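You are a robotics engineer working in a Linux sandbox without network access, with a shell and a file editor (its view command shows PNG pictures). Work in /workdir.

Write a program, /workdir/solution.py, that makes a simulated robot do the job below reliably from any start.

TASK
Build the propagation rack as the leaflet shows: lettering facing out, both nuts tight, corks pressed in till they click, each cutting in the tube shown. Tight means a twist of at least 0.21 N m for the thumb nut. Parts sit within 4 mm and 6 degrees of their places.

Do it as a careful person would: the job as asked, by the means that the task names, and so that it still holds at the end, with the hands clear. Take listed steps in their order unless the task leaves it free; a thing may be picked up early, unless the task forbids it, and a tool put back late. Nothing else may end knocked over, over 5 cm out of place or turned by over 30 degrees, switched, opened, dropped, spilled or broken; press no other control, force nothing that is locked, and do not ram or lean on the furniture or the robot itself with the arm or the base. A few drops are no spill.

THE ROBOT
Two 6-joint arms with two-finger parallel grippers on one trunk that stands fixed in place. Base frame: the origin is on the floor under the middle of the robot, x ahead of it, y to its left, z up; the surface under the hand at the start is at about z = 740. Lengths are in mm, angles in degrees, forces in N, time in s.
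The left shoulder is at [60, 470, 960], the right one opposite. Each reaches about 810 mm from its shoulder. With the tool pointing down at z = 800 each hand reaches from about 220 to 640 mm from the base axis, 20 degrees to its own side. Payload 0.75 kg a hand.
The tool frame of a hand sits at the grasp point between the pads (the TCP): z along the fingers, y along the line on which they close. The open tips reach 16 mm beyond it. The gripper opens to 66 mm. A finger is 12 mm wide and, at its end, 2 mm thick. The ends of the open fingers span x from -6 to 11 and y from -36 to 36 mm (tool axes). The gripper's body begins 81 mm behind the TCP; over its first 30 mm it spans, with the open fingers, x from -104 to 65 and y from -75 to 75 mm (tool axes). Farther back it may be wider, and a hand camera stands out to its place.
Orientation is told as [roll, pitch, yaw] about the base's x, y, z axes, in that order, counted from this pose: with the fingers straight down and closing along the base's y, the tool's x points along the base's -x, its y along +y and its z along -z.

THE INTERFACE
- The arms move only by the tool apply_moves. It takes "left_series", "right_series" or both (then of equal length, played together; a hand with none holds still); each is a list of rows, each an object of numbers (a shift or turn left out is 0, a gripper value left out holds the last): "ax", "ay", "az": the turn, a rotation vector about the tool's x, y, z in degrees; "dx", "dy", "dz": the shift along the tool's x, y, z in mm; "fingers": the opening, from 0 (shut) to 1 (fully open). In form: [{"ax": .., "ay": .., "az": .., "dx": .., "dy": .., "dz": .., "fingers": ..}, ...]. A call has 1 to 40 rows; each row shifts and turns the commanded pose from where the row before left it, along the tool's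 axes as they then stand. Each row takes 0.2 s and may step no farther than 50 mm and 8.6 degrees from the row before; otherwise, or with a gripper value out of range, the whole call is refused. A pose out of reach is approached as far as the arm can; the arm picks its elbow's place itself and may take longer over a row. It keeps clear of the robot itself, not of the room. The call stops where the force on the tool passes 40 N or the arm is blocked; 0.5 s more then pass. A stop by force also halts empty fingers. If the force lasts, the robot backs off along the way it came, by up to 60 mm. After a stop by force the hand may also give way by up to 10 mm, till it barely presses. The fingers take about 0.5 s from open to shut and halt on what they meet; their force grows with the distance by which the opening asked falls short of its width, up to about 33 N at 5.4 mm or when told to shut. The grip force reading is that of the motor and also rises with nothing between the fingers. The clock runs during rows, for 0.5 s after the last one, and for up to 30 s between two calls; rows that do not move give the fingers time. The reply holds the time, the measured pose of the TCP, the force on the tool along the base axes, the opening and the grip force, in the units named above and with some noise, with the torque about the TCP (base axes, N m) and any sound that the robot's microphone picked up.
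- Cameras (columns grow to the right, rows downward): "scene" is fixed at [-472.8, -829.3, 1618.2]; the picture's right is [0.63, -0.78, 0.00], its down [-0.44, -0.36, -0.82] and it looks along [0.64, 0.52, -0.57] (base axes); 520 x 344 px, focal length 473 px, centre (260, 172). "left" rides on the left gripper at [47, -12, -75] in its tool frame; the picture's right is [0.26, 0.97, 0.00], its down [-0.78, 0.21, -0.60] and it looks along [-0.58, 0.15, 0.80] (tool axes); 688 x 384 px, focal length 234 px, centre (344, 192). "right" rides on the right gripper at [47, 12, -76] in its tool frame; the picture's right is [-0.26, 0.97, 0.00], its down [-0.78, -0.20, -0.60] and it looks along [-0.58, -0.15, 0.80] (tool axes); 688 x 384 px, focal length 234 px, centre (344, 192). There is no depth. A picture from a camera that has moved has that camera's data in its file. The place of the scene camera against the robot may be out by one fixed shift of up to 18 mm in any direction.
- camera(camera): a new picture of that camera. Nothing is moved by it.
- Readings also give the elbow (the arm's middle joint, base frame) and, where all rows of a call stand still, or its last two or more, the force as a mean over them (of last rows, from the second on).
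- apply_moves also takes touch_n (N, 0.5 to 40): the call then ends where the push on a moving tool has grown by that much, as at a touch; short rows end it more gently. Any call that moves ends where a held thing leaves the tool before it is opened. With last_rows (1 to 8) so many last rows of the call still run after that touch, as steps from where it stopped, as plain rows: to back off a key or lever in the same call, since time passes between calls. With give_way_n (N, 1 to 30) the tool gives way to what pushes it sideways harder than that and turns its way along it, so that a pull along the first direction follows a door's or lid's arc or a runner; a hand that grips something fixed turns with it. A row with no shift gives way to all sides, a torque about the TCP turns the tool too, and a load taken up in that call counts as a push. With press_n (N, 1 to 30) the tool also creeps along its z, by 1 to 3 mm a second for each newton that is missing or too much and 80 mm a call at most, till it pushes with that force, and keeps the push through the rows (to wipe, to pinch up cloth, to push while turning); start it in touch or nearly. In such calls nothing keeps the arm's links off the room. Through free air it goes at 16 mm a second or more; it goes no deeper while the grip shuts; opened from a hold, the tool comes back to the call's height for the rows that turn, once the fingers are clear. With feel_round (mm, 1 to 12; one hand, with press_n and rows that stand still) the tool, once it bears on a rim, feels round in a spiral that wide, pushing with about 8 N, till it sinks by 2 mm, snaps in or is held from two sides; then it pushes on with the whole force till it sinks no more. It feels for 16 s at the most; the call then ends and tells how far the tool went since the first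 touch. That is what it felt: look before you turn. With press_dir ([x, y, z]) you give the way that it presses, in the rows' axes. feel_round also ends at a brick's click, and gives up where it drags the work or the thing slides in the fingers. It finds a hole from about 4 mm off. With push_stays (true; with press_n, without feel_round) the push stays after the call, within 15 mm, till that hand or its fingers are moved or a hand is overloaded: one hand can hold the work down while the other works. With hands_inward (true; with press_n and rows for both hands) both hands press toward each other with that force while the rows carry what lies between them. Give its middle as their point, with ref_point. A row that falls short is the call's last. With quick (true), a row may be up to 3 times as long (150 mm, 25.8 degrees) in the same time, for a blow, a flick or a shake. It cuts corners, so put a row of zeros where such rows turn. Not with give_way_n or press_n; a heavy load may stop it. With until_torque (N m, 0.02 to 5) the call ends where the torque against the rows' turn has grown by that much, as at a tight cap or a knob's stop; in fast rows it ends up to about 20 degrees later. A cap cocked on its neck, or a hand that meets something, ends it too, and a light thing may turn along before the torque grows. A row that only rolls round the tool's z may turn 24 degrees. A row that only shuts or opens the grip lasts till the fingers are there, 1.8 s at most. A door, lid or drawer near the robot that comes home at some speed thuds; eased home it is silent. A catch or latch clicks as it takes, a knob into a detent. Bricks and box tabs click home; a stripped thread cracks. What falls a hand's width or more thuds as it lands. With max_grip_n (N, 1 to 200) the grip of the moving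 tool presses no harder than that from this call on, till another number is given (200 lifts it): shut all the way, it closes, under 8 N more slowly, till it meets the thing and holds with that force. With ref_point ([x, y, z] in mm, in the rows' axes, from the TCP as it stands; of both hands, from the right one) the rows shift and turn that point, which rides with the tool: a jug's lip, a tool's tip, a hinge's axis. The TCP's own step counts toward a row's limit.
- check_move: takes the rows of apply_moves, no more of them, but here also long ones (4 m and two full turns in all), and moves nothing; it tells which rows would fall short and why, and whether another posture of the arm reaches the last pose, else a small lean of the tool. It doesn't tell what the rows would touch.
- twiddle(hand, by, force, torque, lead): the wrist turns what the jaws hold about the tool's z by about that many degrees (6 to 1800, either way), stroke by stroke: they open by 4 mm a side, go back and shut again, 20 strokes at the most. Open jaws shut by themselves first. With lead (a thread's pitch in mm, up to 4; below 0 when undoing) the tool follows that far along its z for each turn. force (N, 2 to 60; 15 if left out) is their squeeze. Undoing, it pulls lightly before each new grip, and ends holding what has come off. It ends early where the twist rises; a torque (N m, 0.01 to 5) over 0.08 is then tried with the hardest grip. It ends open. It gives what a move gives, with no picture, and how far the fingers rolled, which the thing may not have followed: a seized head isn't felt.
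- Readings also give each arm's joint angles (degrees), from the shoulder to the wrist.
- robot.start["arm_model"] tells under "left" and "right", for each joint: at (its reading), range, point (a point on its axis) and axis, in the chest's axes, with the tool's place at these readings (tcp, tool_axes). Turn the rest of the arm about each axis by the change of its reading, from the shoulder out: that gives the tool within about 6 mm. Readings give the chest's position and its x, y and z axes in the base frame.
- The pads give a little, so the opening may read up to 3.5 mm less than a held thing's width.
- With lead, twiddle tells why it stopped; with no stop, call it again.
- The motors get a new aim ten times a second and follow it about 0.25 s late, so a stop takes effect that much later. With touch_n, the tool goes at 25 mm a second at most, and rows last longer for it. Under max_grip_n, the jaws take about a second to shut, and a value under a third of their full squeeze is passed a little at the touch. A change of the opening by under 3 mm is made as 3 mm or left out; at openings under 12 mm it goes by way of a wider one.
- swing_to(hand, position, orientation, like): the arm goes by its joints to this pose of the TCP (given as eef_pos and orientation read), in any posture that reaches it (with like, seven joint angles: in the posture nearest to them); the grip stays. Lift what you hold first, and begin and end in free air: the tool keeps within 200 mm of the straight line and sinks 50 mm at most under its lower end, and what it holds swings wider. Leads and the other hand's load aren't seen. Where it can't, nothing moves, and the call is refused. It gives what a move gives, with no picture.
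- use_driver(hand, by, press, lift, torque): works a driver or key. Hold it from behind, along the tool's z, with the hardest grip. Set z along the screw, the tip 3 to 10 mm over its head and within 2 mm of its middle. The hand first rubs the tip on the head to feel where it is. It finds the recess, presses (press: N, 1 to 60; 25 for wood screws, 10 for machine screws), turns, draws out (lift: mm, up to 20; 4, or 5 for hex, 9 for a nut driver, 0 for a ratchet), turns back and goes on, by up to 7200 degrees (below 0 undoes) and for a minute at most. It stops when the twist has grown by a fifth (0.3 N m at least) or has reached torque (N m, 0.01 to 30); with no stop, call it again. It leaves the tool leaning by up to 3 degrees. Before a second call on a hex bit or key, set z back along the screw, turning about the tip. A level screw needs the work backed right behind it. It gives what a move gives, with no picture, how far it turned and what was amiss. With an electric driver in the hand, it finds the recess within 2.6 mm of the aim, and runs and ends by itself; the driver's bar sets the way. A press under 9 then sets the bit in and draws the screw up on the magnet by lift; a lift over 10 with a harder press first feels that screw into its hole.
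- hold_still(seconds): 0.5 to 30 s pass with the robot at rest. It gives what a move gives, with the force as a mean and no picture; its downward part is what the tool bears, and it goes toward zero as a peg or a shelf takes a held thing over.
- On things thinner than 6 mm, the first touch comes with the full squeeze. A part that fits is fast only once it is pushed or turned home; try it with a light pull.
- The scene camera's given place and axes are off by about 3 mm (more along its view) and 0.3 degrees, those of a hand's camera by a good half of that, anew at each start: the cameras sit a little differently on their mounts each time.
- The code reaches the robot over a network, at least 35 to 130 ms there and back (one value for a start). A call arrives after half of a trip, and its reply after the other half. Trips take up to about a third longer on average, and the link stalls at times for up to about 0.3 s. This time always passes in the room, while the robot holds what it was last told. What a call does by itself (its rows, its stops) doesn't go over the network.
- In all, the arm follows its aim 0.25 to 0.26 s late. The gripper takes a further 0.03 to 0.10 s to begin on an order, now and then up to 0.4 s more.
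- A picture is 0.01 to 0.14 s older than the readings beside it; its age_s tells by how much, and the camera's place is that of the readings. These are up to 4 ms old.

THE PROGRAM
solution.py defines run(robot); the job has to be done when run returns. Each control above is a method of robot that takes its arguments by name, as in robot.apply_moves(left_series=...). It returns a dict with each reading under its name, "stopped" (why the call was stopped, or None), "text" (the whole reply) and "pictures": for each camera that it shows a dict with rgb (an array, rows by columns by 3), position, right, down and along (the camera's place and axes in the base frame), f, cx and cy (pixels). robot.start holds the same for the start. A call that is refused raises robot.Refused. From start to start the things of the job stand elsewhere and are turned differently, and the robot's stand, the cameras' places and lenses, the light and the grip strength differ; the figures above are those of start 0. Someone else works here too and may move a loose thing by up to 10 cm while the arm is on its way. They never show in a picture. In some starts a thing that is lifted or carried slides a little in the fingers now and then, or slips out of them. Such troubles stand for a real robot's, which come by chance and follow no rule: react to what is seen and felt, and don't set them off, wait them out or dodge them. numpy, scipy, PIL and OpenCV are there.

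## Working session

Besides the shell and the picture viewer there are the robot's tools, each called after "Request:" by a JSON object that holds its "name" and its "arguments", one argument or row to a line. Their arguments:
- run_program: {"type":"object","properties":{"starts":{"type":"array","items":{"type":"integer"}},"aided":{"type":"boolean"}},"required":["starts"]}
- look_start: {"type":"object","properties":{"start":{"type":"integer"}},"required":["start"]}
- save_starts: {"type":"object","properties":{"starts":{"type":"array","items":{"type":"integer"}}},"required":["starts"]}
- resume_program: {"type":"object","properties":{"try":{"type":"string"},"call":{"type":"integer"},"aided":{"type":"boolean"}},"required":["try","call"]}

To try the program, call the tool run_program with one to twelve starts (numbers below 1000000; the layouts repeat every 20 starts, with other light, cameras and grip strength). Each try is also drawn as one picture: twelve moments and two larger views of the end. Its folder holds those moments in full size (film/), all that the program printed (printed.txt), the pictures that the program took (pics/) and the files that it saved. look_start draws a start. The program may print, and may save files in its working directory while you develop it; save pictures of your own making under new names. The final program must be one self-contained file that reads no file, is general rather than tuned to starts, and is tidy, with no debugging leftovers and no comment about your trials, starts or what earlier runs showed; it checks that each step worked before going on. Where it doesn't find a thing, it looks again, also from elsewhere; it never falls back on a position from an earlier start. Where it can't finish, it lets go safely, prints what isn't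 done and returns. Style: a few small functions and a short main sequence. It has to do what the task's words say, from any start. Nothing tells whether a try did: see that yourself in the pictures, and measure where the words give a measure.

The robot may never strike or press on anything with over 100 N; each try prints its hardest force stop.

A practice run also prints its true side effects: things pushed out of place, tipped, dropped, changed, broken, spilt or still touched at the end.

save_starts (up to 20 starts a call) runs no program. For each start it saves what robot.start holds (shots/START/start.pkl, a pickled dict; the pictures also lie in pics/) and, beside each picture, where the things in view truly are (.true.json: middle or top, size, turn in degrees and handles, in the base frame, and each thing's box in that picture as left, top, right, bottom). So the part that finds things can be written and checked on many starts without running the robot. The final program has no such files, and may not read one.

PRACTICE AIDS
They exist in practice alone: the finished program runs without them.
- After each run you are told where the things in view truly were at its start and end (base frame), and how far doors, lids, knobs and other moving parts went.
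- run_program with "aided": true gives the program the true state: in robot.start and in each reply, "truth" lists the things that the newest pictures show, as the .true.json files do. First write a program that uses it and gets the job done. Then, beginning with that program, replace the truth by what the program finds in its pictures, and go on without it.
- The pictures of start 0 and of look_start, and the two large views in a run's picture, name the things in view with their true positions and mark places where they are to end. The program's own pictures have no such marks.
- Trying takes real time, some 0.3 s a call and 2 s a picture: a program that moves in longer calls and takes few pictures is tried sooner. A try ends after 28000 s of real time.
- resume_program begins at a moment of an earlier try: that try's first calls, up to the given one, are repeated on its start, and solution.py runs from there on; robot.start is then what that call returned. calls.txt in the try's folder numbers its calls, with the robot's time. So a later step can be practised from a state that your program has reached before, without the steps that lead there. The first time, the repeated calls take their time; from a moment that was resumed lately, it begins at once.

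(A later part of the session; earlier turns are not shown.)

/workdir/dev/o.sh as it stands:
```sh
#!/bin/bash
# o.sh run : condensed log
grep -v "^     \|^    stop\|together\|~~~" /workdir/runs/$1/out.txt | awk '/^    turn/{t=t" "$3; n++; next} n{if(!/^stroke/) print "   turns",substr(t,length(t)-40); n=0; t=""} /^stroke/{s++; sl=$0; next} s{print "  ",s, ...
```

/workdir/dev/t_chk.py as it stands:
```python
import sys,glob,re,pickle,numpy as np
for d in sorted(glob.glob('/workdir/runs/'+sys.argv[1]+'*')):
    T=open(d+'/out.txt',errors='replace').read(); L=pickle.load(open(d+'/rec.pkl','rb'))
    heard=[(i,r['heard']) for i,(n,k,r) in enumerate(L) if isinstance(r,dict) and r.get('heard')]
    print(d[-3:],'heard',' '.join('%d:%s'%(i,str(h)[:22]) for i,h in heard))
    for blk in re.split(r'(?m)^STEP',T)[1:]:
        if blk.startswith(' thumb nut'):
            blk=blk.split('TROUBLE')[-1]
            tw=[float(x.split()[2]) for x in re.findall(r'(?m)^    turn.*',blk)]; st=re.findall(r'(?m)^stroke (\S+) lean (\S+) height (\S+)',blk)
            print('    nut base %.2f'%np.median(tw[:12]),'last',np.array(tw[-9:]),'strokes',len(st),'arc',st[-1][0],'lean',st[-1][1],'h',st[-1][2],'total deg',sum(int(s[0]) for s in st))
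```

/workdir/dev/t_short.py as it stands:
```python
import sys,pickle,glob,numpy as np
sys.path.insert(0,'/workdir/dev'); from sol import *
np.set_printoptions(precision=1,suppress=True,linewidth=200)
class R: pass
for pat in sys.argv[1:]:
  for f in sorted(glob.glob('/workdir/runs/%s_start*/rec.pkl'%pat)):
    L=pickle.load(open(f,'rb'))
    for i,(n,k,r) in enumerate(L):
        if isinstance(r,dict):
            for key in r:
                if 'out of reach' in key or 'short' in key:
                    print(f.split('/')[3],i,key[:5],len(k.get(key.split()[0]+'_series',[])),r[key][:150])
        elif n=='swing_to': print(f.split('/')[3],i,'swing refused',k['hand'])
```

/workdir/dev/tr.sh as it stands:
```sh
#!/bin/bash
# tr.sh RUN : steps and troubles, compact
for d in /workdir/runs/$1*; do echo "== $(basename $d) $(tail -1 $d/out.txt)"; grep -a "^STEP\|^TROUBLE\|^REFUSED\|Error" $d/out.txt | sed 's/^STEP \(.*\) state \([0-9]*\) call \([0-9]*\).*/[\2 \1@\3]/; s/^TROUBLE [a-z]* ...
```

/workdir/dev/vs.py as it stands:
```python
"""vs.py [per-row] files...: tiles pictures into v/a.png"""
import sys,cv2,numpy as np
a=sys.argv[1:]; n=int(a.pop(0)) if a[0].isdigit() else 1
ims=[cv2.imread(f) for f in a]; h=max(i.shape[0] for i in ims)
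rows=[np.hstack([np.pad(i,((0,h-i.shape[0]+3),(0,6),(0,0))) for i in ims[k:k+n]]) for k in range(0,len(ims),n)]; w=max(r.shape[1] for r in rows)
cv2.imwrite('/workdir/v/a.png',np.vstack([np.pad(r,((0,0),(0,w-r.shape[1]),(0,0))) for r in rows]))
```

Request:
{"name": "run_program", "arguments": {
  "starts": [600,602,619,618,611,614,601,603,606,610,613,617]
}}

```text
start 600: the program ran to its end; ended at 2952 s after 1530 calls; force stops 0; side effects: none; picture: runs/045_start600/film.png
truly, at the start (base frame, mm): rack base middle [401.0, -90.0, 753.0], turned -86.0 degrees; rack rail middle [258.0, -56.0, 746.0], turned -96.0 degrees; name plate middle [285.0, 255.0, 770.0], turned -90.0 degrees; rack upright middle [445.0, 305.0, 798.0], turned -90.0 degrees; rack upright middle [445.0, 205.0, 798.0], turned -90.0 degrees; rooting tube middle [306.0, -325.0, 804.0], turned -90.0 degrees; green cutting middle [426.0, -437.0, 845.0], turned -90.0 degrees; rooting tube middle [306.0, -381.0, 804.0], turned -90.0 degrees; pink cutting middle [425.0, -325.0, 845.0], turned -90.0 degrees; rooting tube middle [306.0, -437.0, 804.0], turned -90.0 degrees; white cutting middle [426.0, -493.0, 845.0], turned -90.0 degrees; rooting tube middle [307.0, -493.0, 804.0], turned -90.0 degrees; purple cutting middle [425.0, -381.0, 845.0], turned -90.0 degrees; thumb nut middle [388.0, 263.0, 757.0], turned -88.0 degrees; thumb nut middle [268.0, 181.0, 757.0], turned -69.0 degrees; bored cork middle [335.0, 336.0, 760.0], turned -90.0 degrees
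truly, at the end (base frame, mm): rack base middle [402.0, -90.0, 753.0], turned -86.0 degrees; rack rail middle [415.0, -90.0, 833.0], turned -86.0 degrees; name plate middle [366.0, -92.0, 772.0], turned -86.0 degrees; rack upright middle [405.0, 55.0, 800.0], turned -88.0 degrees; rack upright middle [423.0, -234.0, 800.0], turned 93.0 degrees; rooting tube middle [410.0, 0.0, 806.0], turned 53.0 degrees; green cutting middle [447.0, 1.0, 851.0], turned -88.0 degrees; rooting tube middle [414.0, -59.0, 806.0], turned 65.0 degrees; pink cutting middle [451.0, -56.0, 853.0], turned -86.0 degrees; rooting tube middle [417.0, -119.0, 806.0], turned -71.0 degrees; white cutting middle [454.0, -114.0, 853.0], turned -83.0 degrees; rooting tube middle [421.0, -178.0, 806.0], turned 3.0 degrees; purple cutting middle [457.0, -177.0, 851.0], turned -87.0 degrees; thumb nut middle [405.0, 55.0, 847.0], turned 126.0 degrees; thumb nut middle [423.0, -234.0, 847.0], turned 130.0 degrees; bored cork middle [411.0, 0.0, 862.0], turned 15.0 degrees

start 602: the program ran to its end; ended at 3241 s after 1765 calls; force stops 0; side effects: none; picture: runs/045_start602/film.png
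truly, at the start (base frame, mm): rack base middle [522.0, 26.0, 753.0], turned -111.0 degrees; rack rail middle [355.0, 28.0, 746.0], turned -85.0 degrees; name plate middle [385.0, 355.0, 770.0], turned -90.0 degrees; rack upright middle [545.0, 405.0, 798.0], turned -90.0 degrees; rack upright middle [545.0, 305.0, 798.0], turned -90.0 degrees; rooting tube middle [420.0, -216.0, 804.0], turned -90.0 degrees; green cutting middle [540.0, -328.0, 845.0], turned -90.0 degrees; rooting tube middle [420.0, -272.0, 804.0], turned -90.0 degrees; pink cutting middle [540.0, -216.0, 845.0], turned -90.0 degrees; rooting tube middle [420.0, -328.0, 804.0], turned -90.0 degrees; white cutting middle [540.0, -384.0, 845.0], turned -90.0 degrees; rooting tube middle [420.0, -384.0, 804.0], turned -90.0 degrees; purple cutting middle [269.0, -284.0, 742.0], turned 27.0 degrees; thumb nut middle [488.0, 400.0, 757.0], turned -90.0 degrees; thumb nut middle [488.0, 310.0, 757.0], turned -90.0 degrees; bored cork middle [435.0, 436.0, 760.0], turned -90.0 degrees
truly, at the end (base frame, mm): rack base middle [523.0, 26.0, 753.0], turned -112.0 degrees; rack rail middle [534.0, 22.0, 833.0], turned -111.0 degrees; name plate middle [489.0, 39.0, 772.0], turned -112.0 degrees; rack upright middle [587.0, 157.0, 800.0], turned -111.0 degrees; rack upright middle [481.0, -113.0, 800.0], turned -114.0 degrees; rooting tube middle [568.0, 105.0, 806.0], turned 85.0 degrees; green cutting middle [602.0, 93.0, 851.0], turned -110.0 degrees; rooting tube middle [546.0, 50.0, 806.0], turned 23.0 degrees; pink cutting middle [581.0, 38.0, 853.0], turned -110.0 degrees; rooting tube middle [524.0, -6.0, 806.0], turned 41.0 degrees; white cutting middle [558.0, -19.0, 851.0], turned -112.0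 degrees; rooting tube middle [502.0, -62.0, 806.0], turned -112.0 degrees; purple cutting middle [536.0, -76.0, 851.0], turned -113.0 degrees; thumb nut middle [587.0, 157.0, 847.0], turned 162.0 degrees; thumb nut middle [481.0, -113.0, 847.0], turned 128.0 degrees; bored cork middle [568.0, 105.0, 862.0], turned -21.0 degrees

start 619: the program ran to its end; ended at 3210 s after 1747 calls; force stops 0; side effects: none; picture: runs/045_start619/film.png
truly, at the start (base frame, mm): rack base middle [451.0, -181.0, 753.0], turned -80.0 degrees; rack rail middle [304.0, -193.0, 746.0], turned -91.0 degrees; name plate middle [335.0, 155.0, 770.0], turned -90.0 degrees; rack upright middle [597.0, 191.0, 748.0], turned -147.0 degrees; rack upright middle [495.0, 105.0, 798.0], turned -90.0 degrees; rooting tube middle [370.0, -416.0, 804.0], turned -90.0 degrees; green cutting middle [490.0, -528.0, 845.0], turned -90.0 degrees; rooting tube middle [370.0, -472.0, 804.0], turned -90.0 degrees; pink cutting middle [490.0, -416.0, 845.0], turned -90.0 degrees; rooting tube middle [370.0, -528.0, 804.0], turned -90.0 degrees; white cutting middle [490.0, -584.0, 845.0], turned -90.0 degrees; rooting tube middle [370.0, -584.0, 804.0], turned -90.0 degrees; purple cutting middle [490.0, -472.0, 845.0], turned -90.0 degrees; thumb nut middle [437.0, 164.0, 757.0], turned -73.0 degrees; thumb nut middle [439.0, 234.0, 757.0], turned 99.0 degrees; bored cork middle [385.0, 236.0, 760.0], turned -90.0 degrees
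truly, at the end (base frame, mm): rack base middle [451.0, -181.0, 753.0], turned -80.0 degrees; rack rail middle [464.0, -180.0, 833.0], turned -80.0 degrees; name plate middle [416.0, -187.0, 772.0], turned -80.0 degrees; rack upright middle [439.0, -36.0, 800.0], turned -82.0 degrees; rack upright middle [488.0, -322.0, 800.0], turned -82.0 degrees; rooting tube middle [449.0, -90.0, 806.0], turned 46.0 degrees; green cutting middle [485.0, -87.0, 852.0], turned -85.0 degrees; rooting tube middle [459.0, -149.0, 806.0], turned -35.0 degrees; pink cutting middle [496.0, -143.0, 851.0], turned -82.0 degrees; rooting tube middle [470.0, -209.0, 806.0], turned 72.0 degrees; white cutting middle [506.0, -205.0, 851.0], turned -84.0 degrees; rooting tube middle [480.0, -268.0, 806.0], turned -18.0 degrees; purple cutting middle [517.0, -263.0, 852.0], turned -82.0 degrees; thumb nut middle [488.0, -322.0, 847.0], turned 104.0 degrees; thumb nut middle [439.0, -36.0, 847.0], turned -166.0 degrees; bored cork middle [449.0, -90.0, 862.0], turned -5.0 degrees

start 618: the program ran to its end; ended at 2858 s after 1518 calls; force stops 0; side effects: none; picture: runs/045_start618/film.png
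truly, at the start (base frame, mm): rack base middle [450.0, -29.0, 753.0], turned -83.0 degrees; rack rail middle [319.0, -29.0, 746.0], turned -92.0 degrees; name plate middle [335.0, 305.0, 770.0], turned -90.0 degrees; rack upright middle [576.0, 345.0, 766.0], turned -154.0 degrees; rack upright middle [495.0, 255.0, 798.0], turned -90.0 degrees; rooting tube middle [363.0, -269.0, 804.0], turned -96.0 degrees; green cutting middle [471.0, -392.0, 845.0], turned -96.0 degrees; rooting tube middle [358.0, -325.0, 804.0], turned -96.0 degrees; pink cutting middle [482.0, -281.0, 845.0], turned -96.0 degrees; rooting tube middle [352.0, -381.0, 804.0], turned -96.0 degrees; white cutting middle [466.0, -448.0, 845.0], turned -96.0 degrees; rooting tube middle [347.0, -436.0, 804.0], turned -96.0 degrees; purple cutting middle [477.0, -337.0, 845.0], turned -96.0 degrees; thumb nut middle [438.0, 350.0, 757.0], turned -90.0 degrees; thumb nut middle [443.0, 240.0, 757.0], turned -97.0 degrees; bored cork middle [385.0, 386.0, 760.0], turned -90.0 degrees
truly, at the end (base frame, mm): rack base middle [451.0, -29.0, 753.0], turned -83.0 degrees; rack rail middle [462.0, -28.0, 833.0], turned -84.0 degrees; name plate middle [415.0, -34.0, 772.0], turned -83.0 degrees; rack upright middle [446.0, 117.0, 800.0], turned 95.0 degrees; rack upright middle [479.0, -171.0, 800.0], turned -85.0 degrees; rooting tube middle [453.0, 61.0, 806.0], turned 19.0 degrees; green cutting middle [490.0, 65.0, 851.0], turned -83.0 degrees; rooting tube middle [460.0, 2.0, 806.0], turned 21.0 degrees; pink cutting middle [498.0, 4.0, 854.0], turned -86.0 degrees; rooting tube middle [467.0, -57.0, 806.0], turned 36.0 degrees; white cutting middle [503.0, -53.0, 851.0], turned -84.0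 degrees; rooting tube middle [474.0, -117.0, 806.0], turned -143.0 degrees; purple cutting middle [510.0, -114.0, 851.0], turned -85.0 degrees; thumb nut middle [446.0, 117.0, 847.0], turned -111.0 degrees; thumb nut middle [479.0, -171.0, 847.0], turned -147.0 degrees; bored cork middle [454.0, 62.0, 862.0], turned -9.0 degrees

start 611: the program ran to its end; ended at 3432 s after 1787 calls; force stops 0; side effects: pr green broken; picture: runs/045_start611/film.png
truly, at the start (base frame, mm): rack base middle [521.0, -65.0, 753.0], turned 92.0 degrees; rack rail middle [369.0, -79.0, 746.0], turned -94.0 degrees; name plate middle [385.0, 255.0, 770.0], turned -90.0 degrees; rack upright middle [545.0, 305.0, 798.0], turned -90.0 degrees; rack upright middle [545.0, 205.0, 798.0], turned -90.0 degrees; rooting tube middle [411.0, -328.0, 804.0], turned -91.0 degrees; green cutting middle [357.0, -367.0, 765.0], turned -35.0 degrees; rooting tube middle [410.0, -384.0, 804.0], turned -91.0 degrees; pink cutting middle [530.0, -330.0, 845.0], turned -91.0 degrees; rooting tube middle [409.0, -440.0, 804.0], turned -91.0 degrees; white cutting middle [528.0, -498.0, 845.0], turned -91.0 degrees; rooting tube middle [409.0, -496.0, 804.0], turned -91.0 degrees; purple cutting middle [530.0, -386.0, 845.0], turned -91.0 degrees; thumb nut middle [482.0, 267.0, 757.0], turned 91.0 degrees; thumb nut middle [488.0, 210.0, 757.0], turned -90.0 degrees; bored cork middle [435.0, 336.0, 760.0], turned -90.0 degrees
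truly, at the end (base frame, mm): rack base middle [521.0, -65.0, 753.0], turned 92.0 degrees; rack rail middle [510.0, -65.0, 833.0], turned -88.0 degrees; name plate middle [557.0, -63.0, 772.0], turned 92.0 degrees; rack upright middle [505.0, 80.0, 800.0], turned -89.0 degrees; rack upright middle [514.0, -210.0, 800.0], turned -90.0 degrees; rooting tube middle [507.0, 25.0, 806.0], turned 40.0 degrees; green cutting middle [475.0, -154.0, 851.0], turned 88.0 degrees; rooting tube middle [508.0, -34.0, 806.0], turned 14.0 degrees; pink cutting middle [474.0, -88.0, 851.0], turned 80.0 degrees; rooting tube middle [510.0, -95.0, 806.0], turned 60.0 degrees; white cutting middle [475.0, -19.0, 851.0], turned 65.0 degrees; rooting tube middle [512.0, -155.0, 806.0], turned -133.0 degrees; purple cutting middle [470.0, 28.0, 851.0], turned 85.0 degrees; thumb nut middle [505.0, 80.0, 847.0], turned 44.0 degrees; thumb nut middle [514.0, -210.0, 847.0], turned -147.0 degrees; bored cork middle [506.0, 25.0, 862.0], turned 152.0 degrees

start 614: the program ran to its end; ended at 3051 s after 1636 calls; force stops 0; side effects: none; picture: runs/045_start614/film.png
truly, at the start (base frame, mm): rack base middle [502.0, 33.0, 753.0], turned -86.0 degrees; rack rail middle [353.0, 22.0, 746.0], turned -101.0 degrees; name plate middle [385.0, 355.0, 770.0], turned -90.0 degrees; rack upright middle [545.0, 405.0, 798.0], turned -90.0 degrees; rack upright middle [545.0, 305.0, 798.0], turned -90.0 degrees; rooting tube middle [411.0, -231.0, 804.0], turned -89.0 degrees; green cutting middle [704.0, -386.0, 759.0], turned -171.0 degrees; rooting tube middle [413.0, -287.0, 804.0], turned -89.0 degrees; pink cutting middle [531.0, -228.0, 845.0], turned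 -89.0 degrees; rooting tube middle [414.0, -343.0, 804.0], turned -89.0 degrees; white cutting middle [535.0, -396.0, 845.0], turned -89.0 degrees; rooting tube middle [416.0, -399.0, 804.0], turned -89.0 degrees; purple cutting middle [532.0, -284.0, 845.0], turned -89.0 degrees; thumb nut middle [488.0, 400.0, 757.0], turned -90.0 degrees; thumb nut middle [488.0, 310.0, 757.0], turned -90.0 degrees; bored cork middle [435.0, 436.0, 760.0], turned -90.0 degrees
truly, at the end (base frame, mm): rack base middle [502.0, 33.0, 753.0], turned -86.0 degrees; rack rail middle [514.0, 33.0, 833.0], turned -86.0 degrees; name plate middle [467.0, 29.0, 772.0], turned -86.0 degrees; rack upright middle [503.0, 178.0, 800.0], turned -87.0 degrees; rack upright middle [525.0, -111.0, 800.0], turned -88.0 degrees; rooting tube middle [509.0, 123.0, 806.0], turned -9.0 degrees; green cutting middle [545.0, 124.0, 851.0], turned -89.0 degrees; rooting tube middle [513.0, 63.0, 806.0], turned 21.0 degrees; pink cutting middle [550.0, 67.0, 850.0], turned -83.0 degrees; rooting tube middle [518.0, 3.0, 806.0], turned 14.0 degrees; white cutting middle [554.0, 6.0, 851.0], turned -86.0 degrees; rooting tube middle [522.0, -56.0, 806.0], turned 65.0 degrees; purple cutting middle [559.0, -54.0, 851.0], turned -87.0 degrees; thumb nut middle [503.0, 178.0, 847.0], turned -53.0 degrees; thumb nut middle [525.0, -111.0, 847.0], turned 169.0 degrees; bored cork middle [509.0, 123.0, 862.0], turned 4.0 degrees

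start 601: the program ran to its end; ended at 3060 s after 1631 calls; force stops 0; side effects: none; picture: runs/045_start601/film.png
truly, at the start (base frame, mm): rack base middle [444.0, -90.0, 753.0], turned -90.0 degrees; rack rail middle [320.0, -103.0, 746.0], turned -91.0 degrees; name plate middle [335.0, 255.0, 770.0], turned -90.0 degrees; rack upright middle [495.0, 305.0, 798.0], turned -90.0 degrees; rack upright middle [495.0, 205.0, 798.0], turned -90.0 degrees; rooting tube middle [370.0, -316.0, 804.0], turned -90.0 degrees; green cutting middle [351.0, -282.0, 786.0], turned 156.0 degrees; rooting tube middle [370.0, -372.0, 804.0], turned -90.0 degrees; pink cutting middle [490.0, -316.0, 845.0], turned -90.0 degrees; rooting tube middle [370.0, -428.0, 804.0], turned -90.0 degrees; white cutting middle [490.0, -484.0, 845.0], turned -90.0 degrees; rooting tube middle [370.0, -484.0, 804.0], turned -90.0 degrees; purple cutting middle [490.0, -372.0, 845.0], turned -90.0 degrees; thumb nut middle [438.0, 300.0, 757.0], turned -90.0 degrees; thumb nut middle [438.0, 210.0, 757.0], turned -90.0 degrees; bored cork middle [385.0, 336.0, 760.0], turned -90.0 degrees
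truly, at the end (base frame, mm): rack base middle [444.0, -90.0, 753.0], turned -90.0 degrees; rack rail middle [457.0, -89.0, 833.0], turned -89.0 degrees; name plate middle [408.0, -91.0, 772.0], turned -90.0 degrees; rack upright middle [456.0, 55.0, 800.0], turned -90.0 degrees; rack upright middle [458.0, -234.0, 800.0], turned -90.0 degrees; rooting tube middle [457.0, 1.0, 806.0], turned 28.0 degrees; green cutting middle [493.0, 2.0, 851.0], turned -89.0 degrees; rooting tube middle [458.0, -59.0, 806.0], turned 46.0 degrees; pink cutting middle [494.0, -56.0, 851.0], turned -85.0 degrees; rooting tube middle [458.0, -119.0, 806.0], turned 46.0 degrees; white cutting middle [496.0, -121.0, 853.0], turned -93.0 degrees; rooting tube middle [458.0, -179.0, 806.0], turned -12.0 degrees; purple cutting middle [496.0, -178.0, 853.0], turned -89.0 degrees; thumb nut middle [456.0, 55.0, 847.0], turned -14.0 degrees; thumb nut middle [458.0, -234.0, 847.0], turned 106.0 degrees; bored cork middle [457.0, 1.0, 862.0], turned -4.0 degrees

start 603: the program ran to its end; ended at 3023 s after 1611 calls; force stops 0; side effects: none; picture: runs/045_start603/film.png
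truly, at the start (base frame, mm): rack base middle [458.0, -40.0, 753.0], turned -84.0 degrees; rack rail middle [320.0, -35.0, 746.0], turned -94.0 degrees; name plate middle [335.0, 305.0, 770.0], turned -90.0 degrees; rack upright middle [589.0, 387.0, 748.0], turned -5.0 degrees; rack upright middle [495.0, 255.0, 798.0], turned -90.0 degrees; rooting tube middle [330.0, -279.0, 804.0], turned -86.0 degrees; green cutting middle [458.0, -381.0, 845.0], turned -86.0 degrees; rooting tube middle [334.0, -335.0, 804.0], turned -86.0 degrees; pink cutting middle [449.0, -270.0, 845.0], turned -86.0 degrees; rooting tube middle [338.0, -391.0, 804.0], turned -86.0 degrees; white cutting middle [462.0, -437.0, 845.0], turned -86.0 degrees; rooting tube middle [343.0, -447.0, 804.0], turned -86.0 degrees; purple cutting middle [453.0, -326.0, 845.0], turned -86.0 degrees; thumb nut middle [438.0, 350.0, 757.0], turned -90.0 degrees; thumb nut middle [438.0, 260.0, 757.0], turned -90.0 degrees; bored cork middle [385.0, 386.0, 760.0], turned -90.0 degrees
truly, at the end (base frame, mm): rack base middle [458.0, -40.0, 753.0], turned -84.0 degrees; rack rail middle [470.0, -38.0, 833.0], turned -84.0 degrees; name plate middle [423.0, -44.0, 772.0], turned -84.0 degrees; rack upright middle [455.0, 105.0, 800.0], turned 95.0 degrees; rack upright middle [486.0, -182.0, 800.0], turned -85.0 degrees; rooting tube middle [461.0, 52.0, 806.0], turned 18.0 degrees; green cutting middle [498.0, 55.0, 851.0], turned -85.0 degrees; rooting tube middle [468.0, -8.0, 806.0], turned 21.0 degrees; pink cutting middle [505.0, -5.0, 851.0], turned -85.0 degrees; rooting tube middle [474.0, -68.0, 806.0], turned 52.0 degrees; white cutting middle [511.0, -65.0, 851.0], turned -85.0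 degrees; rooting tube middle [481.0, -128.0, 806.0], turned -115.0 degrees; purple cutting middle [517.0, -126.0, 851.0], turned -87.0 degrees; thumb nut middle [455.0, 105.0, 847.0], turned -144.0 degrees; thumb nut middle [486.0, -182.0, 847.0], turned -128.0 degrees; bored cork middle [463.0, 52.0, 862.0], turned 23.0 degrees

start 606: the program ran to its end; ended at 3424 s after 1742 calls; force stops 0; side effects: none; picture: runs/045_start606/film.png
truly, at the start (base frame, mm): rack base middle [441.0, -41.0, 753.0], turned -82.0 degrees; rack rail middle [321.0, -46.0, 746.0], turned -90.0 degrees; name plate middle [335.0, 305.0, 770.0], turned -90.0 degrees; rack upright middle [495.0, 355.0, 798.0], turned -90.0 degrees; rack upright middle [495.0, 255.0, 798.0], turned -90.0 degrees; rooting tube middle [354.0, -277.0, 804.0], turned -87.0 degrees; green cutting middle [478.0, -383.0, 845.0], turned -87.0 degrees; rooting tube middle [356.0, -333.0, 804.0], turned -87.0 degrees; pink cutting middle [473.0, -271.0, 845.0], turned -87.0 degrees; rooting tube middle [359.0, -389.0, 804.0], turned -87.0 degrees; white cutting middle [484.0, -497.0, 759.0], turned 119.0 degrees; rooting tube middle [361.0, -445.0, 804.0], turned -87.0 degrees; purple cutting middle [476.0, -327.0, 845.0], turned -87.0 degrees; thumb nut middle [438.0, 350.0, 757.0], turned -90.0 degrees; thumb nut middle [438.0, 260.0, 757.0], turned -90.0 degrees; bored cork middle [385.0, 386.0, 760.0], turned -90.0 degrees
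truly, at the end (base frame, mm): rack base middle [442.0, -40.0, 753.0], turned -82.0 degrees; rack rail middle [454.0, -40.0, 833.0], turned -82.0 degrees; name plate middle [406.0, -46.0, 772.0], turned -82.0 degrees; rack upright middle [433.0, 105.0, 800.0], turned -84.0 degrees; rack upright middle [474.0, -182.0, 800.0], turned -84.0 degrees; rooting tube middle [442.0, 50.0, 806.0], turned 20.0 degrees; green cutting middle [478.0, 54.0, 851.0], turned -83.0 degrees; rooting tube middle [450.0, -10.0, 806.0], turned 24.0 degrees; pink cutting middle [488.0, -7.0, 851.0], turned -84.0 degrees; rooting tube middle [459.0, -69.0, 806.0], turned 38.0 degrees; white cutting middle [496.0, -67.0, 851.0], turned -86.0 degrees; rooting tube middle [467.0, -128.0, 806.0], turned -126.0 degrees; purple cutting middle [505.0, -123.0, 853.0], turned -84.0 degrees; thumb nut middle [433.0, 105.0, 847.0], turned -112.0 degrees; thumb nut middle [474.0, -182.0, 847.0], turned 142.0 degrees; bored cork middle [442.0, 50.0, 862.0], turned -19.0 degrees

start 610: the program ran to its end; ended at 3130 s after 1546 calls; force stops 0; side effects: none; picture: runs/045_start610/film.png
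truly, at the start (base frame, mm): rack base middle [420.0, -40.0, 753.0], turned 92.0 degrees; rack rail middle [289.0, -75.0, 746.0], turned 78.0 degrees; name plate middle [285.0, 255.0, 770.0], turned -90.0 degrees; rack upright middle [445.0, 305.0, 798.0], turned -90.0 degrees; rack upright middle [445.0, 205.0, 798.0], turned -90.0 degrees; rooting tube middle [292.0, -327.0, 804.0], turned -87.0 degrees; green cutting middle [417.0, -433.0, 845.0], turned -87.0 degrees; rooting tube middle [295.0, -383.0, 804.0], turned -87.0 degrees; pink cutting middle [412.0, -321.0, 845.0], turned -87.0 degrees; rooting tube middle [298.0, -439.0, 804.0], turned -87.0 degrees; white cutting middle [420.0, -489.0, 845.0], turned -87.0 degrees; rooting tube middle [300.0, -495.0, 804.0], turned -87.0 degrees; purple cutting middle [414.0, -377.0, 845.0], turned -87.0 degrees; thumb nut middle [384.0, 320.0, 757.0], turned -4.0 degrees; thumb nut middle [388.0, 210.0, 757.0], turned -90.0 degrees; bored cork middle [335.0, 336.0, 760.0], turned -90.0 degrees
truly, at the end (base frame, mm): rack base middle [420.0, -40.0, 753.0], turned 92.0 degrees; rack rail middle [409.0, -41.0, 833.0], turned 92.0 degrees; name plate middle [457.0, -39.0, 772.0], turned 92.0 degrees; rack upright middle [404.0, 105.0, 800.0], turned -89.0 degrees; rack upright middle [413.0, -185.0, 800.0], turned -88.0 degrees; rooting tube middle [405.0, 49.0, 806.0], turned 46.0 degrees; green cutting middle [375.0, -125.0, 851.0], turned 83.0 degrees; rooting tube middle [407.0, -10.0, 806.0], turned 49.0 degrees; pink cutting middle [372.0, -68.0, 851.0], turned 86.0 degrees; rooting tube middle [409.0, -70.0, 806.0], turned 62.0 degrees; white cutting middle [371.0, 2.0, 851.0], turned 71.0 degrees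; rooting tube middle [411.0, -130.0, 806.0], turned 34.0 degrees; purple cutting middle [368.0, 54.0, 851.0], turned 82.0 degrees; thumb nut middle [404.0, 105.0, 847.0], turned -94.0 degrees; thumb nut middle [413.0, -185.0, 847.0], turned -157.0 degrees; bored cork middle [404.0, 49.0, 862.0], turned 2.0 degrees

start 613: the program ran to its end; ended at 3924 s after 1966 calls; force stops 0; side effects: none; picture: runs/045_start613/film.png
truly, at the start (base frame, mm): rack base middle [417.0, -83.0, 753.0], turned -86.0 degrees; rack rail middle [256.0, -103.0, 746.0], turned -90.0 degrees; name plate middle [279.0, 262.0, 770.0], turned -93.0 degrees; rack upright middle [530.0, 276.0, 748.0], turned -14.0 degrees; rack upright middle [437.0, 204.0, 798.0], turned -93.0 degrees; rooting tube middle [320.0, -316.0, 804.0], turned -90.0 degrees; green cutting middle [440.0, -428.0, 845.0], turned -90.0 degrees; rooting tube middle [320.0, -372.0, 804.0], turned -90.0 degrees; pink cutting middle [440.0, -316.0, 845.0], turned -90.0 degrees; rooting tube middle [320.0, -428.0, 804.0], turned -90.0 degrees; white cutting middle [434.0, -545.0, 759.0], turned 120.0 degrees; rooting tube middle [320.0, -484.0, 804.0], turned -90.0 degrees; purple cutting middle [440.0, -372.0, 845.0], turned -90.0 degrees; thumb nut middle [384.0, 302.0, 757.0], turned -93.0 degrees; thumb nut middle [393.0, 352.0, 757.0], turned -96.0 degrees; bored cork middle [333.0, 341.0, 760.0], turned -93.0 degrees
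truly, at the end (base frame, mm): rack base middle [417.0, -83.0, 753.0], turned -86.0 degrees; rack rail middle [430.0, -83.0, 833.0], turned -86.0 degrees; name plate middle [382.0, -86.0, 772.0], turned -86.0 degrees; rack upright middle [419.0, 62.0, 800.0], turned 93.0 degrees; rack upright middle [440.0, -226.0, 800.0], turned -86.0 degrees; rooting tube middle [425.0, 7.0, 806.0], turned 53.0 degrees; green cutting middle [462.0, 11.0, 851.0], turned -84.0 degrees; rooting tube middle [429.0, -53.0, 806.0], turned 50.0 degrees; pink cutting middle [466.0, -54.0, 851.0], turned -91.0 degrees; rooting tube middle [433.0, -112.0, 806.0], turned 153.0 degrees; white cutting middle [470.0, -109.0, 851.0], turned -86.0 degrees; rooting tube middle [437.0, -172.0, 806.0], turned 17.0 degrees; purple cutting middle [467.0, -151.0, 851.0], turned -56.0 degrees; thumb nut middle [440.0, -226.0, 847.0], turned 72.0 degrees; bored cork middle [430.0, -53.0, 862.0], turned 51.0 degrees; bored cork middle [434.0, -112.0, 862.0], turned 166.0 degrees

start 617: the program ran to its end; ended at 3960 s after 2094 calls; force stops 0; side effects: none; picture: runs/045_start617/film.png
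truly, at the start (base frame, mm): rack base middle [511.0, 36.0, 753.0], turned -93.0 degrees; rack rail middle [401.0, 49.0, 746.0], turned -95.0 degrees; name plate middle [385.0, 355.0, 770.0], turned -90.0 degrees; rack upright middle [630.0, 467.0, 748.0], turned -146.0 degrees; rack upright middle [545.0, 305.0, 798.0], turned -90.0 degrees; rooting tube middle [400.0, -221.0, 804.0], turned -95.0 degrees; green cutting middle [378.0, -240.0, 742.0], turned 162.0 degrees; rooting tube middle [395.0, -277.0, 804.0], turned -95.0 degrees; pink cutting middle [519.0, -231.0, 845.0], turned -95.0 degrees; rooting tube middle [390.0, -333.0, 804.0], turned -95.0 degrees; white cutting middle [504.0, -399.0, 845.0], turned -95.0 degrees; rooting tube middle [385.0, -388.0, 804.0], turned -95.0 degrees; purple cutting middle [514.0, -287.0, 845.0], turned -95.0 degrees; thumb nut middle [487.0, 350.0, 757.0], turned 14.0 degrees; thumb nut middle [488.0, 284.0, 757.0], turned -21.0 degrees; bored cork middle [435.0, 436.0, 760.0], turned -90.0 degrees
truly, at the end (base frame, mm): rack base middle [511.0, 36.0, 753.0], turned -93.0 degrees; rack rail middle [524.0, 34.0, 833.0], turned -93.0 degrees; name plate middle [475.0, 38.0, 772.0], turned -93.0 degrees; rack upright middle [530.0, 180.0, 800.0], turned -93.0 degrees; rack upright middle [517.0, -110.0, 800.0], turned -95.0 degrees; rooting tube middle [529.0, 125.0, 806.0], turned 0.0 degrees; green cutting middle [565.0, 122.0, 851.0], turned -95.0 degrees; rooting tube middle [526.0, 65.0, 806.0], turned 9.0 degrees; pink cutting middle [563.0, 60.0, 851.0], turned -96.0 degrees; rooting tube middle [523.0, 5.0, 806.0], turned 11.0 degrees; white cutting middle [560.0, 1.0, 852.0], turned -95.0 degrees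; rooting tube middle [520.0, -55.0, 806.0], turned 58.0 degrees; purple cutting middle [557.0, -56.0, 851.0], turned -91.0 degrees; thumb nut middle [530.0, 180.0, 847.0], turned -48.0 degrees; thumb nut middle [517.0, -110.0, 847.0], turned 99.0 degrees; bored cork middle [529.0, 125.0, 862.0], turned -32.0 degrees
```

```bash
cd /workdir; dev/tr.sh 045 | sed 's/\[\([0-9]*\) \([a-z]*\)@[0-9]*\]/\1/g' | cut -c1-400; python3 dev/t_short.py 045 | tail -30; python3 dev/t_chk.py 045 | tail -30
```

```text
== 045_start600 cpu 189.6 calls 1530
 1 2 3 4 5 6 7 8 9 10 11 12 13 14 15 16 17 18
== 045_start601 cpu 180.1 calls 1631
 1 2 3 4 5 6 7 8 9 10 11 12 13 14 15 16 17 18
== 045_start602 cpu 169.0 calls 1765
 1 2 3 4 5 !nut lost 6 7 8 9 10 11 12 13 14 15 16 17 18
== 045_start603 cpu 201.8 calls 1611
 1 2 3 !upright lost 4 5 6 7 8 9 10 11 12 13 14 15 16 17 18
== 045_start606 cpu 233.2 calls 1742
 1 2 TROUBLE upright something is in the way of the upright x4 !upright lost 3 4 5 6 7 8 9 10 11 12 13 14 15 16 17 18
== 045_start610 cpu 262.1 calls 1546
 1 2 3 4 5 6 !nut lost 7 8 9 10 11 12 13 14 15 16 17 18
== 045_start611 cpu 174.0 calls 1787
 1 2 3 4 5 6 7 8 9 10 11 12 13 14 15 16 17 !right arm cannot reach there !pink lost 18
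== 045_start613 cpu 273.0 calls 1966
 1 2 3 4 !rail lost x2 5 6 !left arm was stopped: the held thing left the tool x2 !nut lost !right arm was stopped: the held thing left the tool !nut lost !nut misses its stud x2 7 8 9 10 11 12 13 14 15 16 17 !white misses its hole 18
== 045_start614 cpu 174.3 calls 1636
 1 2 3 4 5 6 7 8 9 10 11 12 13 14 15 16 17 18
== 045_start617 cpu 218.9 calls 2094
 1 2 3 !upright does not go down x9 !upright lost 4 5 !nut misses its stud 6 7 8 9 10 11 12 13 14 15 16 17 18
== 045_start618 cpu 162.3 calls 1518
 1 2 3 4 5 6 7 8 9 10 11 12 13 !cork lost 14 15 16 17 18
== 045_start619 cpu 172.0 calls 1747
 1 2 3 4 5 6 7 8 9 10 11 !cork lost x3 12 13 14 15 16 17 18
045_start610 898 right 2 row 1 (row 1: the arm can't take that pose from this posture; short by 0.0 mm and 3.0 degrees)
602 heard 1293:snap 1364:snap 1433:snap 1504:snap
    nut base 0.11 last [0.24 0.21 0.04 0.01 0.03 0.2  0.23 0.31 0.49] strokes 19 arc 120 lean 20.0 h 0.56 total deg 2248
    nut base 0.13 last [0.27 0.33 0.39 0.41 0.25 0.24 0.24 0.45 0.49] strokes 7 arc 328 lean 0.0 h -0.25 total deg 2296
603 heard 1156:snap 1220:snap 1287:snap 1351:snap
    nut base 0.14 last [0.2  0.15 0.15 0.11 0.19 0.29 0.36 0.43 0.47] strokes 7 arc 328 lean 0.0 h 0.07 total deg 2296
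    nut base 0.13 last [0.13 0.17 0.14 0.19 0.22 0.32 0.38 0.42 0.54] strokes 12 arc 148 lean 0.0 h 0.65 total deg 2220
606 heard 1256:snap 1323:snap 1390:snap 1461:snap
    nut base 0.14 last [0.1  0.14 0.12 0.18 0.14 0.17 0.38 0.42 0.46] strokes 7 arc 328 lean 0.0 h 0.69 total deg 2296
    nut base 0.14 last [0.12 0.11 0.16 0.14 0.13 0.11 0.15 0.43 0.48] strokes 7 arc 228 lean 0.0 h -0.3 total deg 2124
610 heard 1084:snap 1150:snap 1218:snap 1287:snap
    nut base 0.14 last [0.13 0.27 0.25 0.26 0.26 0.33 0.39 0.4  0.45] strokes 7 arc 328 lean 0.0 h 0.36 total deg 2296
    nut base 0.17 last [0.21 0.16 0.12 0.1  0.13 0.21 0.36 0.42 0.49] strokes 7 arc 328 lean 0.0 h 0.24 total deg 2296
611 heard 1274:snap 1338:snap 1418:snap 1491:snap
    nut base 0.16 last [0.17 0.17 0.19 0.18 0.15 0.31 0.17 0.48 0.57] strokes 18 arc 128 lean 12.0 h -0.65 total deg 2300
    nut base 0.17 last [0.16 0.17 0.17 0.21 0.15 0.32 0.36 0.45 0.52] strokes 7 arc 328 lean 0.0 h -0.4 total deg 2296
613 heard 1458:snap 1521:snap 1590:snap 1658:snap
    nut base 0.15 last [0.15 0.18 0.14 0.16 0.18 0.26 0.3  0.41 0.42] strokes 7 arc 328 lean 0.0 h 2.42 total deg 2296
    nut base 0.10 last [0.15 0.17 0.26 0.35 0.24 0.22 0.39 0.35 0.42] strokes 7 arc 328 lean 0.0 h 0.01 total deg 2296
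614 heard 1151:snap 1221:snap 1291:snap 1357:snap
    nut base 0.11 last [0.16 0.18 0.05 0.1  0.13 0.28 0.36 0.34 0.46] strokes 7 arc 328 lean 0.0 h -0.4 total deg 2296
    nut base 0.14 last [0.22 0.17 0.22 0.29 0.23 0.28 0.38 0.39 0.5 ] strokes 15 arc 156 lean 12.0 h 0.62 total deg 2300
617 heard 1608:snap 1678:snap 1741:snap 1808:snap
    nut base 0.14 last [0.12 0.16 0.11 0.19 0.2  0.18 0.33 0.42 0.45] strokes 7 arc 328 lean 0.0 h 1.9 total deg 2296
    nut base 0.16 last [0.08 0.12 0.08 0.   0.12 0.26 0.33 0.42 0.46] strokes 14 arc 160 lean 12.0 h 0.31 total deg 2212
618 heard 1041:snap 1109:snap 1201:snap 1267:snap
    nut base 0.16 last [0.16 0.17 0.23 0.18 0.15 0.14 0.13 0.43 0.46] strokes 7 arc 328 lean 0.0 h 0.37 total deg 2296
    nut base 0.13 last [0.14 0.15 0.09 0.09 0.15 0.16 0.35 0.44 0.47] strokes 7 arc 328 lean 0.0 h -0.52 total deg 2296
619 heard 1291:snap 1355:snap 1420:snap 1491:snap
    nut base 0.18 last [0.06 0.06 0.19 0.36 0.41 0.42 0.26 0.47 0.59] strokes 13 arc 176 lean 12.0 h 1.16 total deg 2288
    nut base 0.13 last [0.09 0.14 0.15 0.09 0.09 0.2  0.32 0.4  0.45] strokes 7 arc 328 lean 0.0 h -0.22 total deg 2296
```

```bash
cd /workdir; dev/o.sh 045_start611 170 | grep -n "STEP\|AGAIN\|TROUBLE" | tail -30; ls runs/045_start611/snap | tail -40
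```

```text
62:STEP name plate state 1 call 103 t 202
76:STEP upright state 2 call 173 t 333
92:STEP upright state 3 call 245 t 476
101:STEP rail state 4 call 295 t 564
110:STEP thumb nut state 5 call 358 t 675
192:STEP thumb nut state 6 call 704 t 1298
237:STEP tube state 7 call 962 t 1802
249:STEP tube state 8 call 1021 t 1910
261:STEP tube state 9 call 1087 t 2032
273:STEP tube state 10 call 1150 t 2151
285:STEP cork state 11 call 1209 t 2263
297:STEP cork state 12 call 1276 t 2394
309:STEP cork state 13 call 1340 t 2518
322:STEP cork state 14 call 1420 t 2675
334:STEP purple cutting state 15 call 1493 t 2815
346:STEP white cutting state 16 call 1558 t 2946
358:STEP pink cutting state 17 call 1621 t 3079
361:TROUBLE pink cutting the right arm cannot reach there 
366:AGAIN pink cutting
378:TROUBLE pink cutting the pink cutting is not where it was 
381:AGAIN pink cutting
382:STEP green cutting state 18 call 1721 t 3289
031_seated_tube.png
032_take_tube.png
033_up_tube.png
034_in_tube.png
035_seated_tube.png
036_take_tube.png
037_up_tube.png
038_in_tube.png
039_seated_tube.png
040_take_cork.png
041_up_cork.png
042_seated_cork.png
043_take_cork.png
044_up_cork.png
045_seated_cork.png
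046_take_cork.png
047_up_cork.png
048_seated_cork.png
049_take_cork.png
050_up_cork.png
051_seated_cork.png
052_take_purple_cutting.png
053_up_purple_cutting.png
054_in_purple_cutting.png
055_seated_purple_cutting.png
056_take_white_cutting.png
057_up_white_cutting.png
058_in_white_cutting.png
059_seated_white_cutting.png
060_take_pink_cutting.png
061_closer_pink_cutting.png
062_take_pink_cutting.png
063_up_pink_cutting.png
064_in_pink_cutting.png
065_amiss_pink_cutting.png
066_closer_pink_cutting.png
067_take_green_cutting.png
068_up_green_cutting.png
069_in_green_cutting.png
070_seated_green_cutting.png
```

```bash
cd /workdir; dev/o.sh 045_start611 220 | sed -n '1,62p;330,400p'; python3 dev/vs.py 1 runs/045_start611/snap/067_take_green_cutting.png runs/045_start611/snap/068_up_green_cutting.png runs/045_start611/snap/069_in_green_cutting.png runs/045_start611/snap/070_seated_green_cutting.png
```

```text
fit rail [372.59 -77.05 741.87] 0.19 0.84 1128.86 [0.84 0.84]
fit base [525.16 -63.17 749.6 ] 0.16 0.79 1399.47 [0.79 0.49 0.46 0.29 0.44 0.3 ]
fit parts tray [489.79 256.92 744.75] 0.32 0.58 1420.73 [0.37 0.56 0.36 0.36]
fit plant tray [ 465.21 -411.5   754.42] 0.28 0.6 1783.41 [0.3  0.17 0.6  0.16]
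fit name plate [388.65 256.98 765.21] 0.28 0.8 239.84 [0.8]
fit upright [548.7  307.36 790.07] 0.1 0.83 393.42 [0.83]
fit upright [549.21 207.16 789.85] 0.27 0.82 419.12 [0.83]
fit cork [438.52 337.95 755.67] 0.31 0.79 214.5 [0.79]
fit cork [438.47 283.98 755.86] 0.29 0.78 222.77 [0.78]
fit cork [438.64 230.01 755.95] 0.26 0.82 250.16 [0.82]
fit cork [444.2  175.53 755.88] 0.32 0.03 297.5 [0.03]
fit tube [ 415.79 -326.73  799.21] 1.17 0.62 219.33 [0.62]
fit tube [ 415.63 -382.73  799.33] 0.96 0.53 223.77 [0.54]
fit tube [ 414.53 -438.61  799.98] 0.66 0.54 214.71 [0.54]
fit tube [ 414.1  -495.3   799.19] 0.5 0.44 198.37 [0.43]
fit green cutting [ 502.31 -327.73  838.61] 3.79 0.78 288.66 [0.78]
fit pink cutting [ 501.21 -383.47  838.38] 3.45 0.82 313.72 [0.82]
fit white cutting [ 499.22 -439.61  838.15] 2.87 0.08 292.49 [0.08]
fit white cutting [ 501.62 -497.77  837.61] 3.4 0.7 253.51 [0.7]
fit thumb nut [491.75 212.14 752.71] 0.07 0.92 209.49 [0.92]
fit thumb nut [485.62 269.13 752.52] 0.03 0.91 194.68 [0.91]
fit cork [443.66 137.28 753.58] 64.3 0.52 257.17 [0.27 0.39 0.32 0.36 0.17 0.39 0.37 0.37 0.39 0.45 0.47 0.5  0.53 0.48 0.35 0.16 0.19 0.14 0.21 0.15 0.39 0.29 0.42 0.4  0.49 0.37 0.37]
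fit cork [373.2  38.3 757.1] 0.01 0.16 300.0 [0.15 0.16 0.01 0.18 0.08 0.14 0.13 0.14 0.18 0.2  0.16 0.16 0.16 0.16 0.17 0.21 0.14 0.15 0.12 0.14 0.11 0.17 0.16 0.15 0.14 0.13 0.15]
fit cork [ 355.16 -134.93  757.46] 0.01 0.16 304.02 [0.16 0.16 0.17 0.09 0.17 0.13 0.18 0.15 0.19 0.17 0.16 0.18 0.19 0.17 0.16 0.2  0.18 0.16 0.15 0.13 0.23 0.19 0.16 0.17 0.17 0.16 0.06]
fit cork [359.54 -78.5  756.39] 0.01 0.15 285.28 [0.15 0.18 0.1  0.22 0.19 0.17 0.16 0.17 0.14 0.2  0.15 0.14 0.18 0.2  0.15 0.07 0.14 0.15 0.14 0.13 0.08 0.19 0.14 0.14 0.16 0.12 0.05]
fit purple cutting [ 339.72 -339.78  747.77] 94.14 0.74 353.36 [0.74]
fit purple cutting [ 343.76 -341.89  746.7 ] 94.0 0.75 372.83 [0.75]
lettering 0.0 [0.07 0.04 0.21]
leaves [[0.   0.   0.   0.63]
 [0.89 0.01 0.   0.  ]
 [0.15 0.01 0.92 0.27]
 [0.01 0.95 0.   0.  ]]
fit cork [443.8  136.83 753.61] 63.86 0.74 234.15 [0.74]
fit green cutting [ 343.47 -342.84  752.04] 94.17 0.71 226.46 [0.71]
fit green cutting [ 343.54 -342.67  752.16] 94.17 0.71 227.15 [0.7]
leaves [[0.74 0.   0.   0.  ]
 [0.   0.89 0.   0.01]
 [0.13 0.15 0.92 0.01]
 [0.   0.01 0.   0.95]]
FOUND 
   base [525. -63. 754.] 0 0.43
   parts tray [490. 257. 748.] 0 0.35
   plant tray [ 462. -411.  762.] 0 0.37
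   name plate [389. 258. 769.] 0 0.70
   upright [549. 308. 792.] 0 0.70
   upright [549. 207. 792.] 0 0.69
   rail [372. -78. 746.] 0 0.42
   thumb nut [492. 212. 756.] 0 0.54
   thumb nut [486. 269. 756.] 0 0.53
   tube [ 416. -327.  803.] 1 0.62
   tube [ 416. -383.  803.] 1 0.53
   tube [ 415. -439.  804.] 1 0.54
   tube [ 414. -495.  803.] 0 0.44
   cork [439. 338. 759.] 0 0.66
   cork [439. 284. 759.] 0 0.65
   cork [439. 230. 759.] 0 0.69
   cork [444. 137. 753.] 64 0.36
   green cutting [ 344. -343.  753.] 94 0.35
   pink cutting [ 503. -327.  843.] 4 0.67
   white cutting [ 502. -497.  842.] 4 0.59
   purple cutting [ 502. -383.  843.] 4 0.71
STEP name plate state 1 call 103 t 202
  on rack cork [-1.37  0.32 -0.38 -0.24  0.04 -0.02]
  on rack cork [-1.9   0.52  0.02 -0.24  0.08 -0.02]
    settled 25.29 [ 1.53 -1.6  -0.56  0.2   0.1  -0.07]
   push 49.5 [ 0.8 -0.9 26.1] -1.05
STEP purple cutting state 15 call 1493 t 2815
  plan purple cutting 6.65 6.48
take purple cutting right lean 60.05 width 6.4
    settled 50.6 [-0.03 -1.04  0.   -0.2  -0.28 -0.4 ]
  shut [-1.89 -0.03  2.88 -0.54  0.51  0.19] 4.9
  slid? [-3.5  -0.25 -1.37  0.08  0.17 -0.09] 0.63
    settled 134.91 [-0.21 -0.23  0.34 -0.24  0.27  0.13]
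  worked 104.04 0
  slid? [ 0.04 -0.65  0.15  0.04  0.05 -0.01] 0.65
  entered [ -0.2    0.94 103.2    0.47   0.02  -0.7 ] 0.28
  worked -0.41 2
  on rack purple cutting [ 0.42 -6.27 -0.11 -4.18 -0.22 -0.03]
STEP white cutting state 16 call 1558 t 2946
  plan white cutting 2.24 inf
take white cutting right lean 41.89 width 6.4
    settled 45.0 [-1.17 -0.19 -0.    0.01 -0.51 -0.06]
  shut [-0.8  -0.84  2.01  0.24 -0.67  0.09] 5.2
  slid? [-0.13  0.98 -0.15 -0.11  0.16  0.24] 0.58
    settled 133.21 [-0.11  1.38  0.06 -0.41  0.33  0.04]
  worked 105.74 0
  slid? [-0.09  0.14 -0.05  0.1   0.02 -0.06] 0.58
  entered [  0.12   0.64 105.43   0.07   0.2   -0.13] 0.21
  worked -0.29 2
  on rack white cutting [-4.56 -9.42  1.34 -5.75  2.69  1.43]
STEP pink cutting state 17 call 1621 t 3079
  plan pink cutting 2.94 inf
take pink cutting right lean 30.16 width 6.4
TROUBLE pink cutting the right arm cannot reach there 
fit pink cutting [ 504.07 -330.99  844.28] 3.6 0.62 235.24 [0.63]
fit pink cutting [ 504.07 -330.99  844.28] 3.61 0.62 235.26 [0.63]
leaves [[0.74 0.  ]
 [0.   0.83]]
AGAIN pink cutting
  plan pink cutting 4.49 inf
take pink cutting right lean 31.45 width 6.4
    settled 51.22 [ 0.36 -0.25  0.   -0.06  0.01 -0.27]
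  shut [ 0.88  0.79 -0.16 -0.35 -0.05 -0.34] 5.2
  slid? [ 0.09 -0.28 -0.85 -0.13  0.08  0.  ] 0.86
    settled 135.07 [-0.39  0.77 -0.18 -0.4   0.1  -0.2 ]
  worked 105.41 0
  slid? [ 0.18 -0.06 -0.18  0.01 -0.29  0.07] 0.84
  entered [ -0.05   0.49 105.91  -0.09   0.03   0.17] 0.47
  worked -0.85 2
  on rack pink cutting [ 2.66 -1.63  0.15 -0.74 -1.51 -0.54]
TROUBLE pink cutting the pink cutting is not where it was 
fit pink cutting [509.15 -91.1  850.76] 3.07 0.64 103.97 [0.62]
fit pink cutting [510.09 -90.56 848.46] 3.9 0.7 103.6 [0.69]
AGAIN pink cutting
STEP green cutting state 18 call 1721 t 3289
  rake 1.73 inf
  plan green cutting 6.6 inf
take green cutting right lean 18.69 width 6.4
    settled 50.12 [-0.67 -0.68  0.    0.07 -0.3  -0.16]
  shut [ 2.21  0.59 -0.79 -0.33  0.13  0.44] 5.6
  slid? [ 0.44  0.68  0.28  0.15  0.12 -0.07] 0.66
    settled 135.71 [ 0.02 -1.41 -1.64  0.32 -0.11 -0.28]
  worked 105.98 0
  slid? [-0.34 -0.06  0.05  0.12  0.04  0.02] 0.63
  entered [ -0.31   1.85 105.16   0.46  -0.24   0.22] 0.27
  worked -0.34 2
  on rack green cutting [-2.43 -9.09 -0.33 -5.69  1.29 -3.27]
cpu 174.0 calls 1787
```

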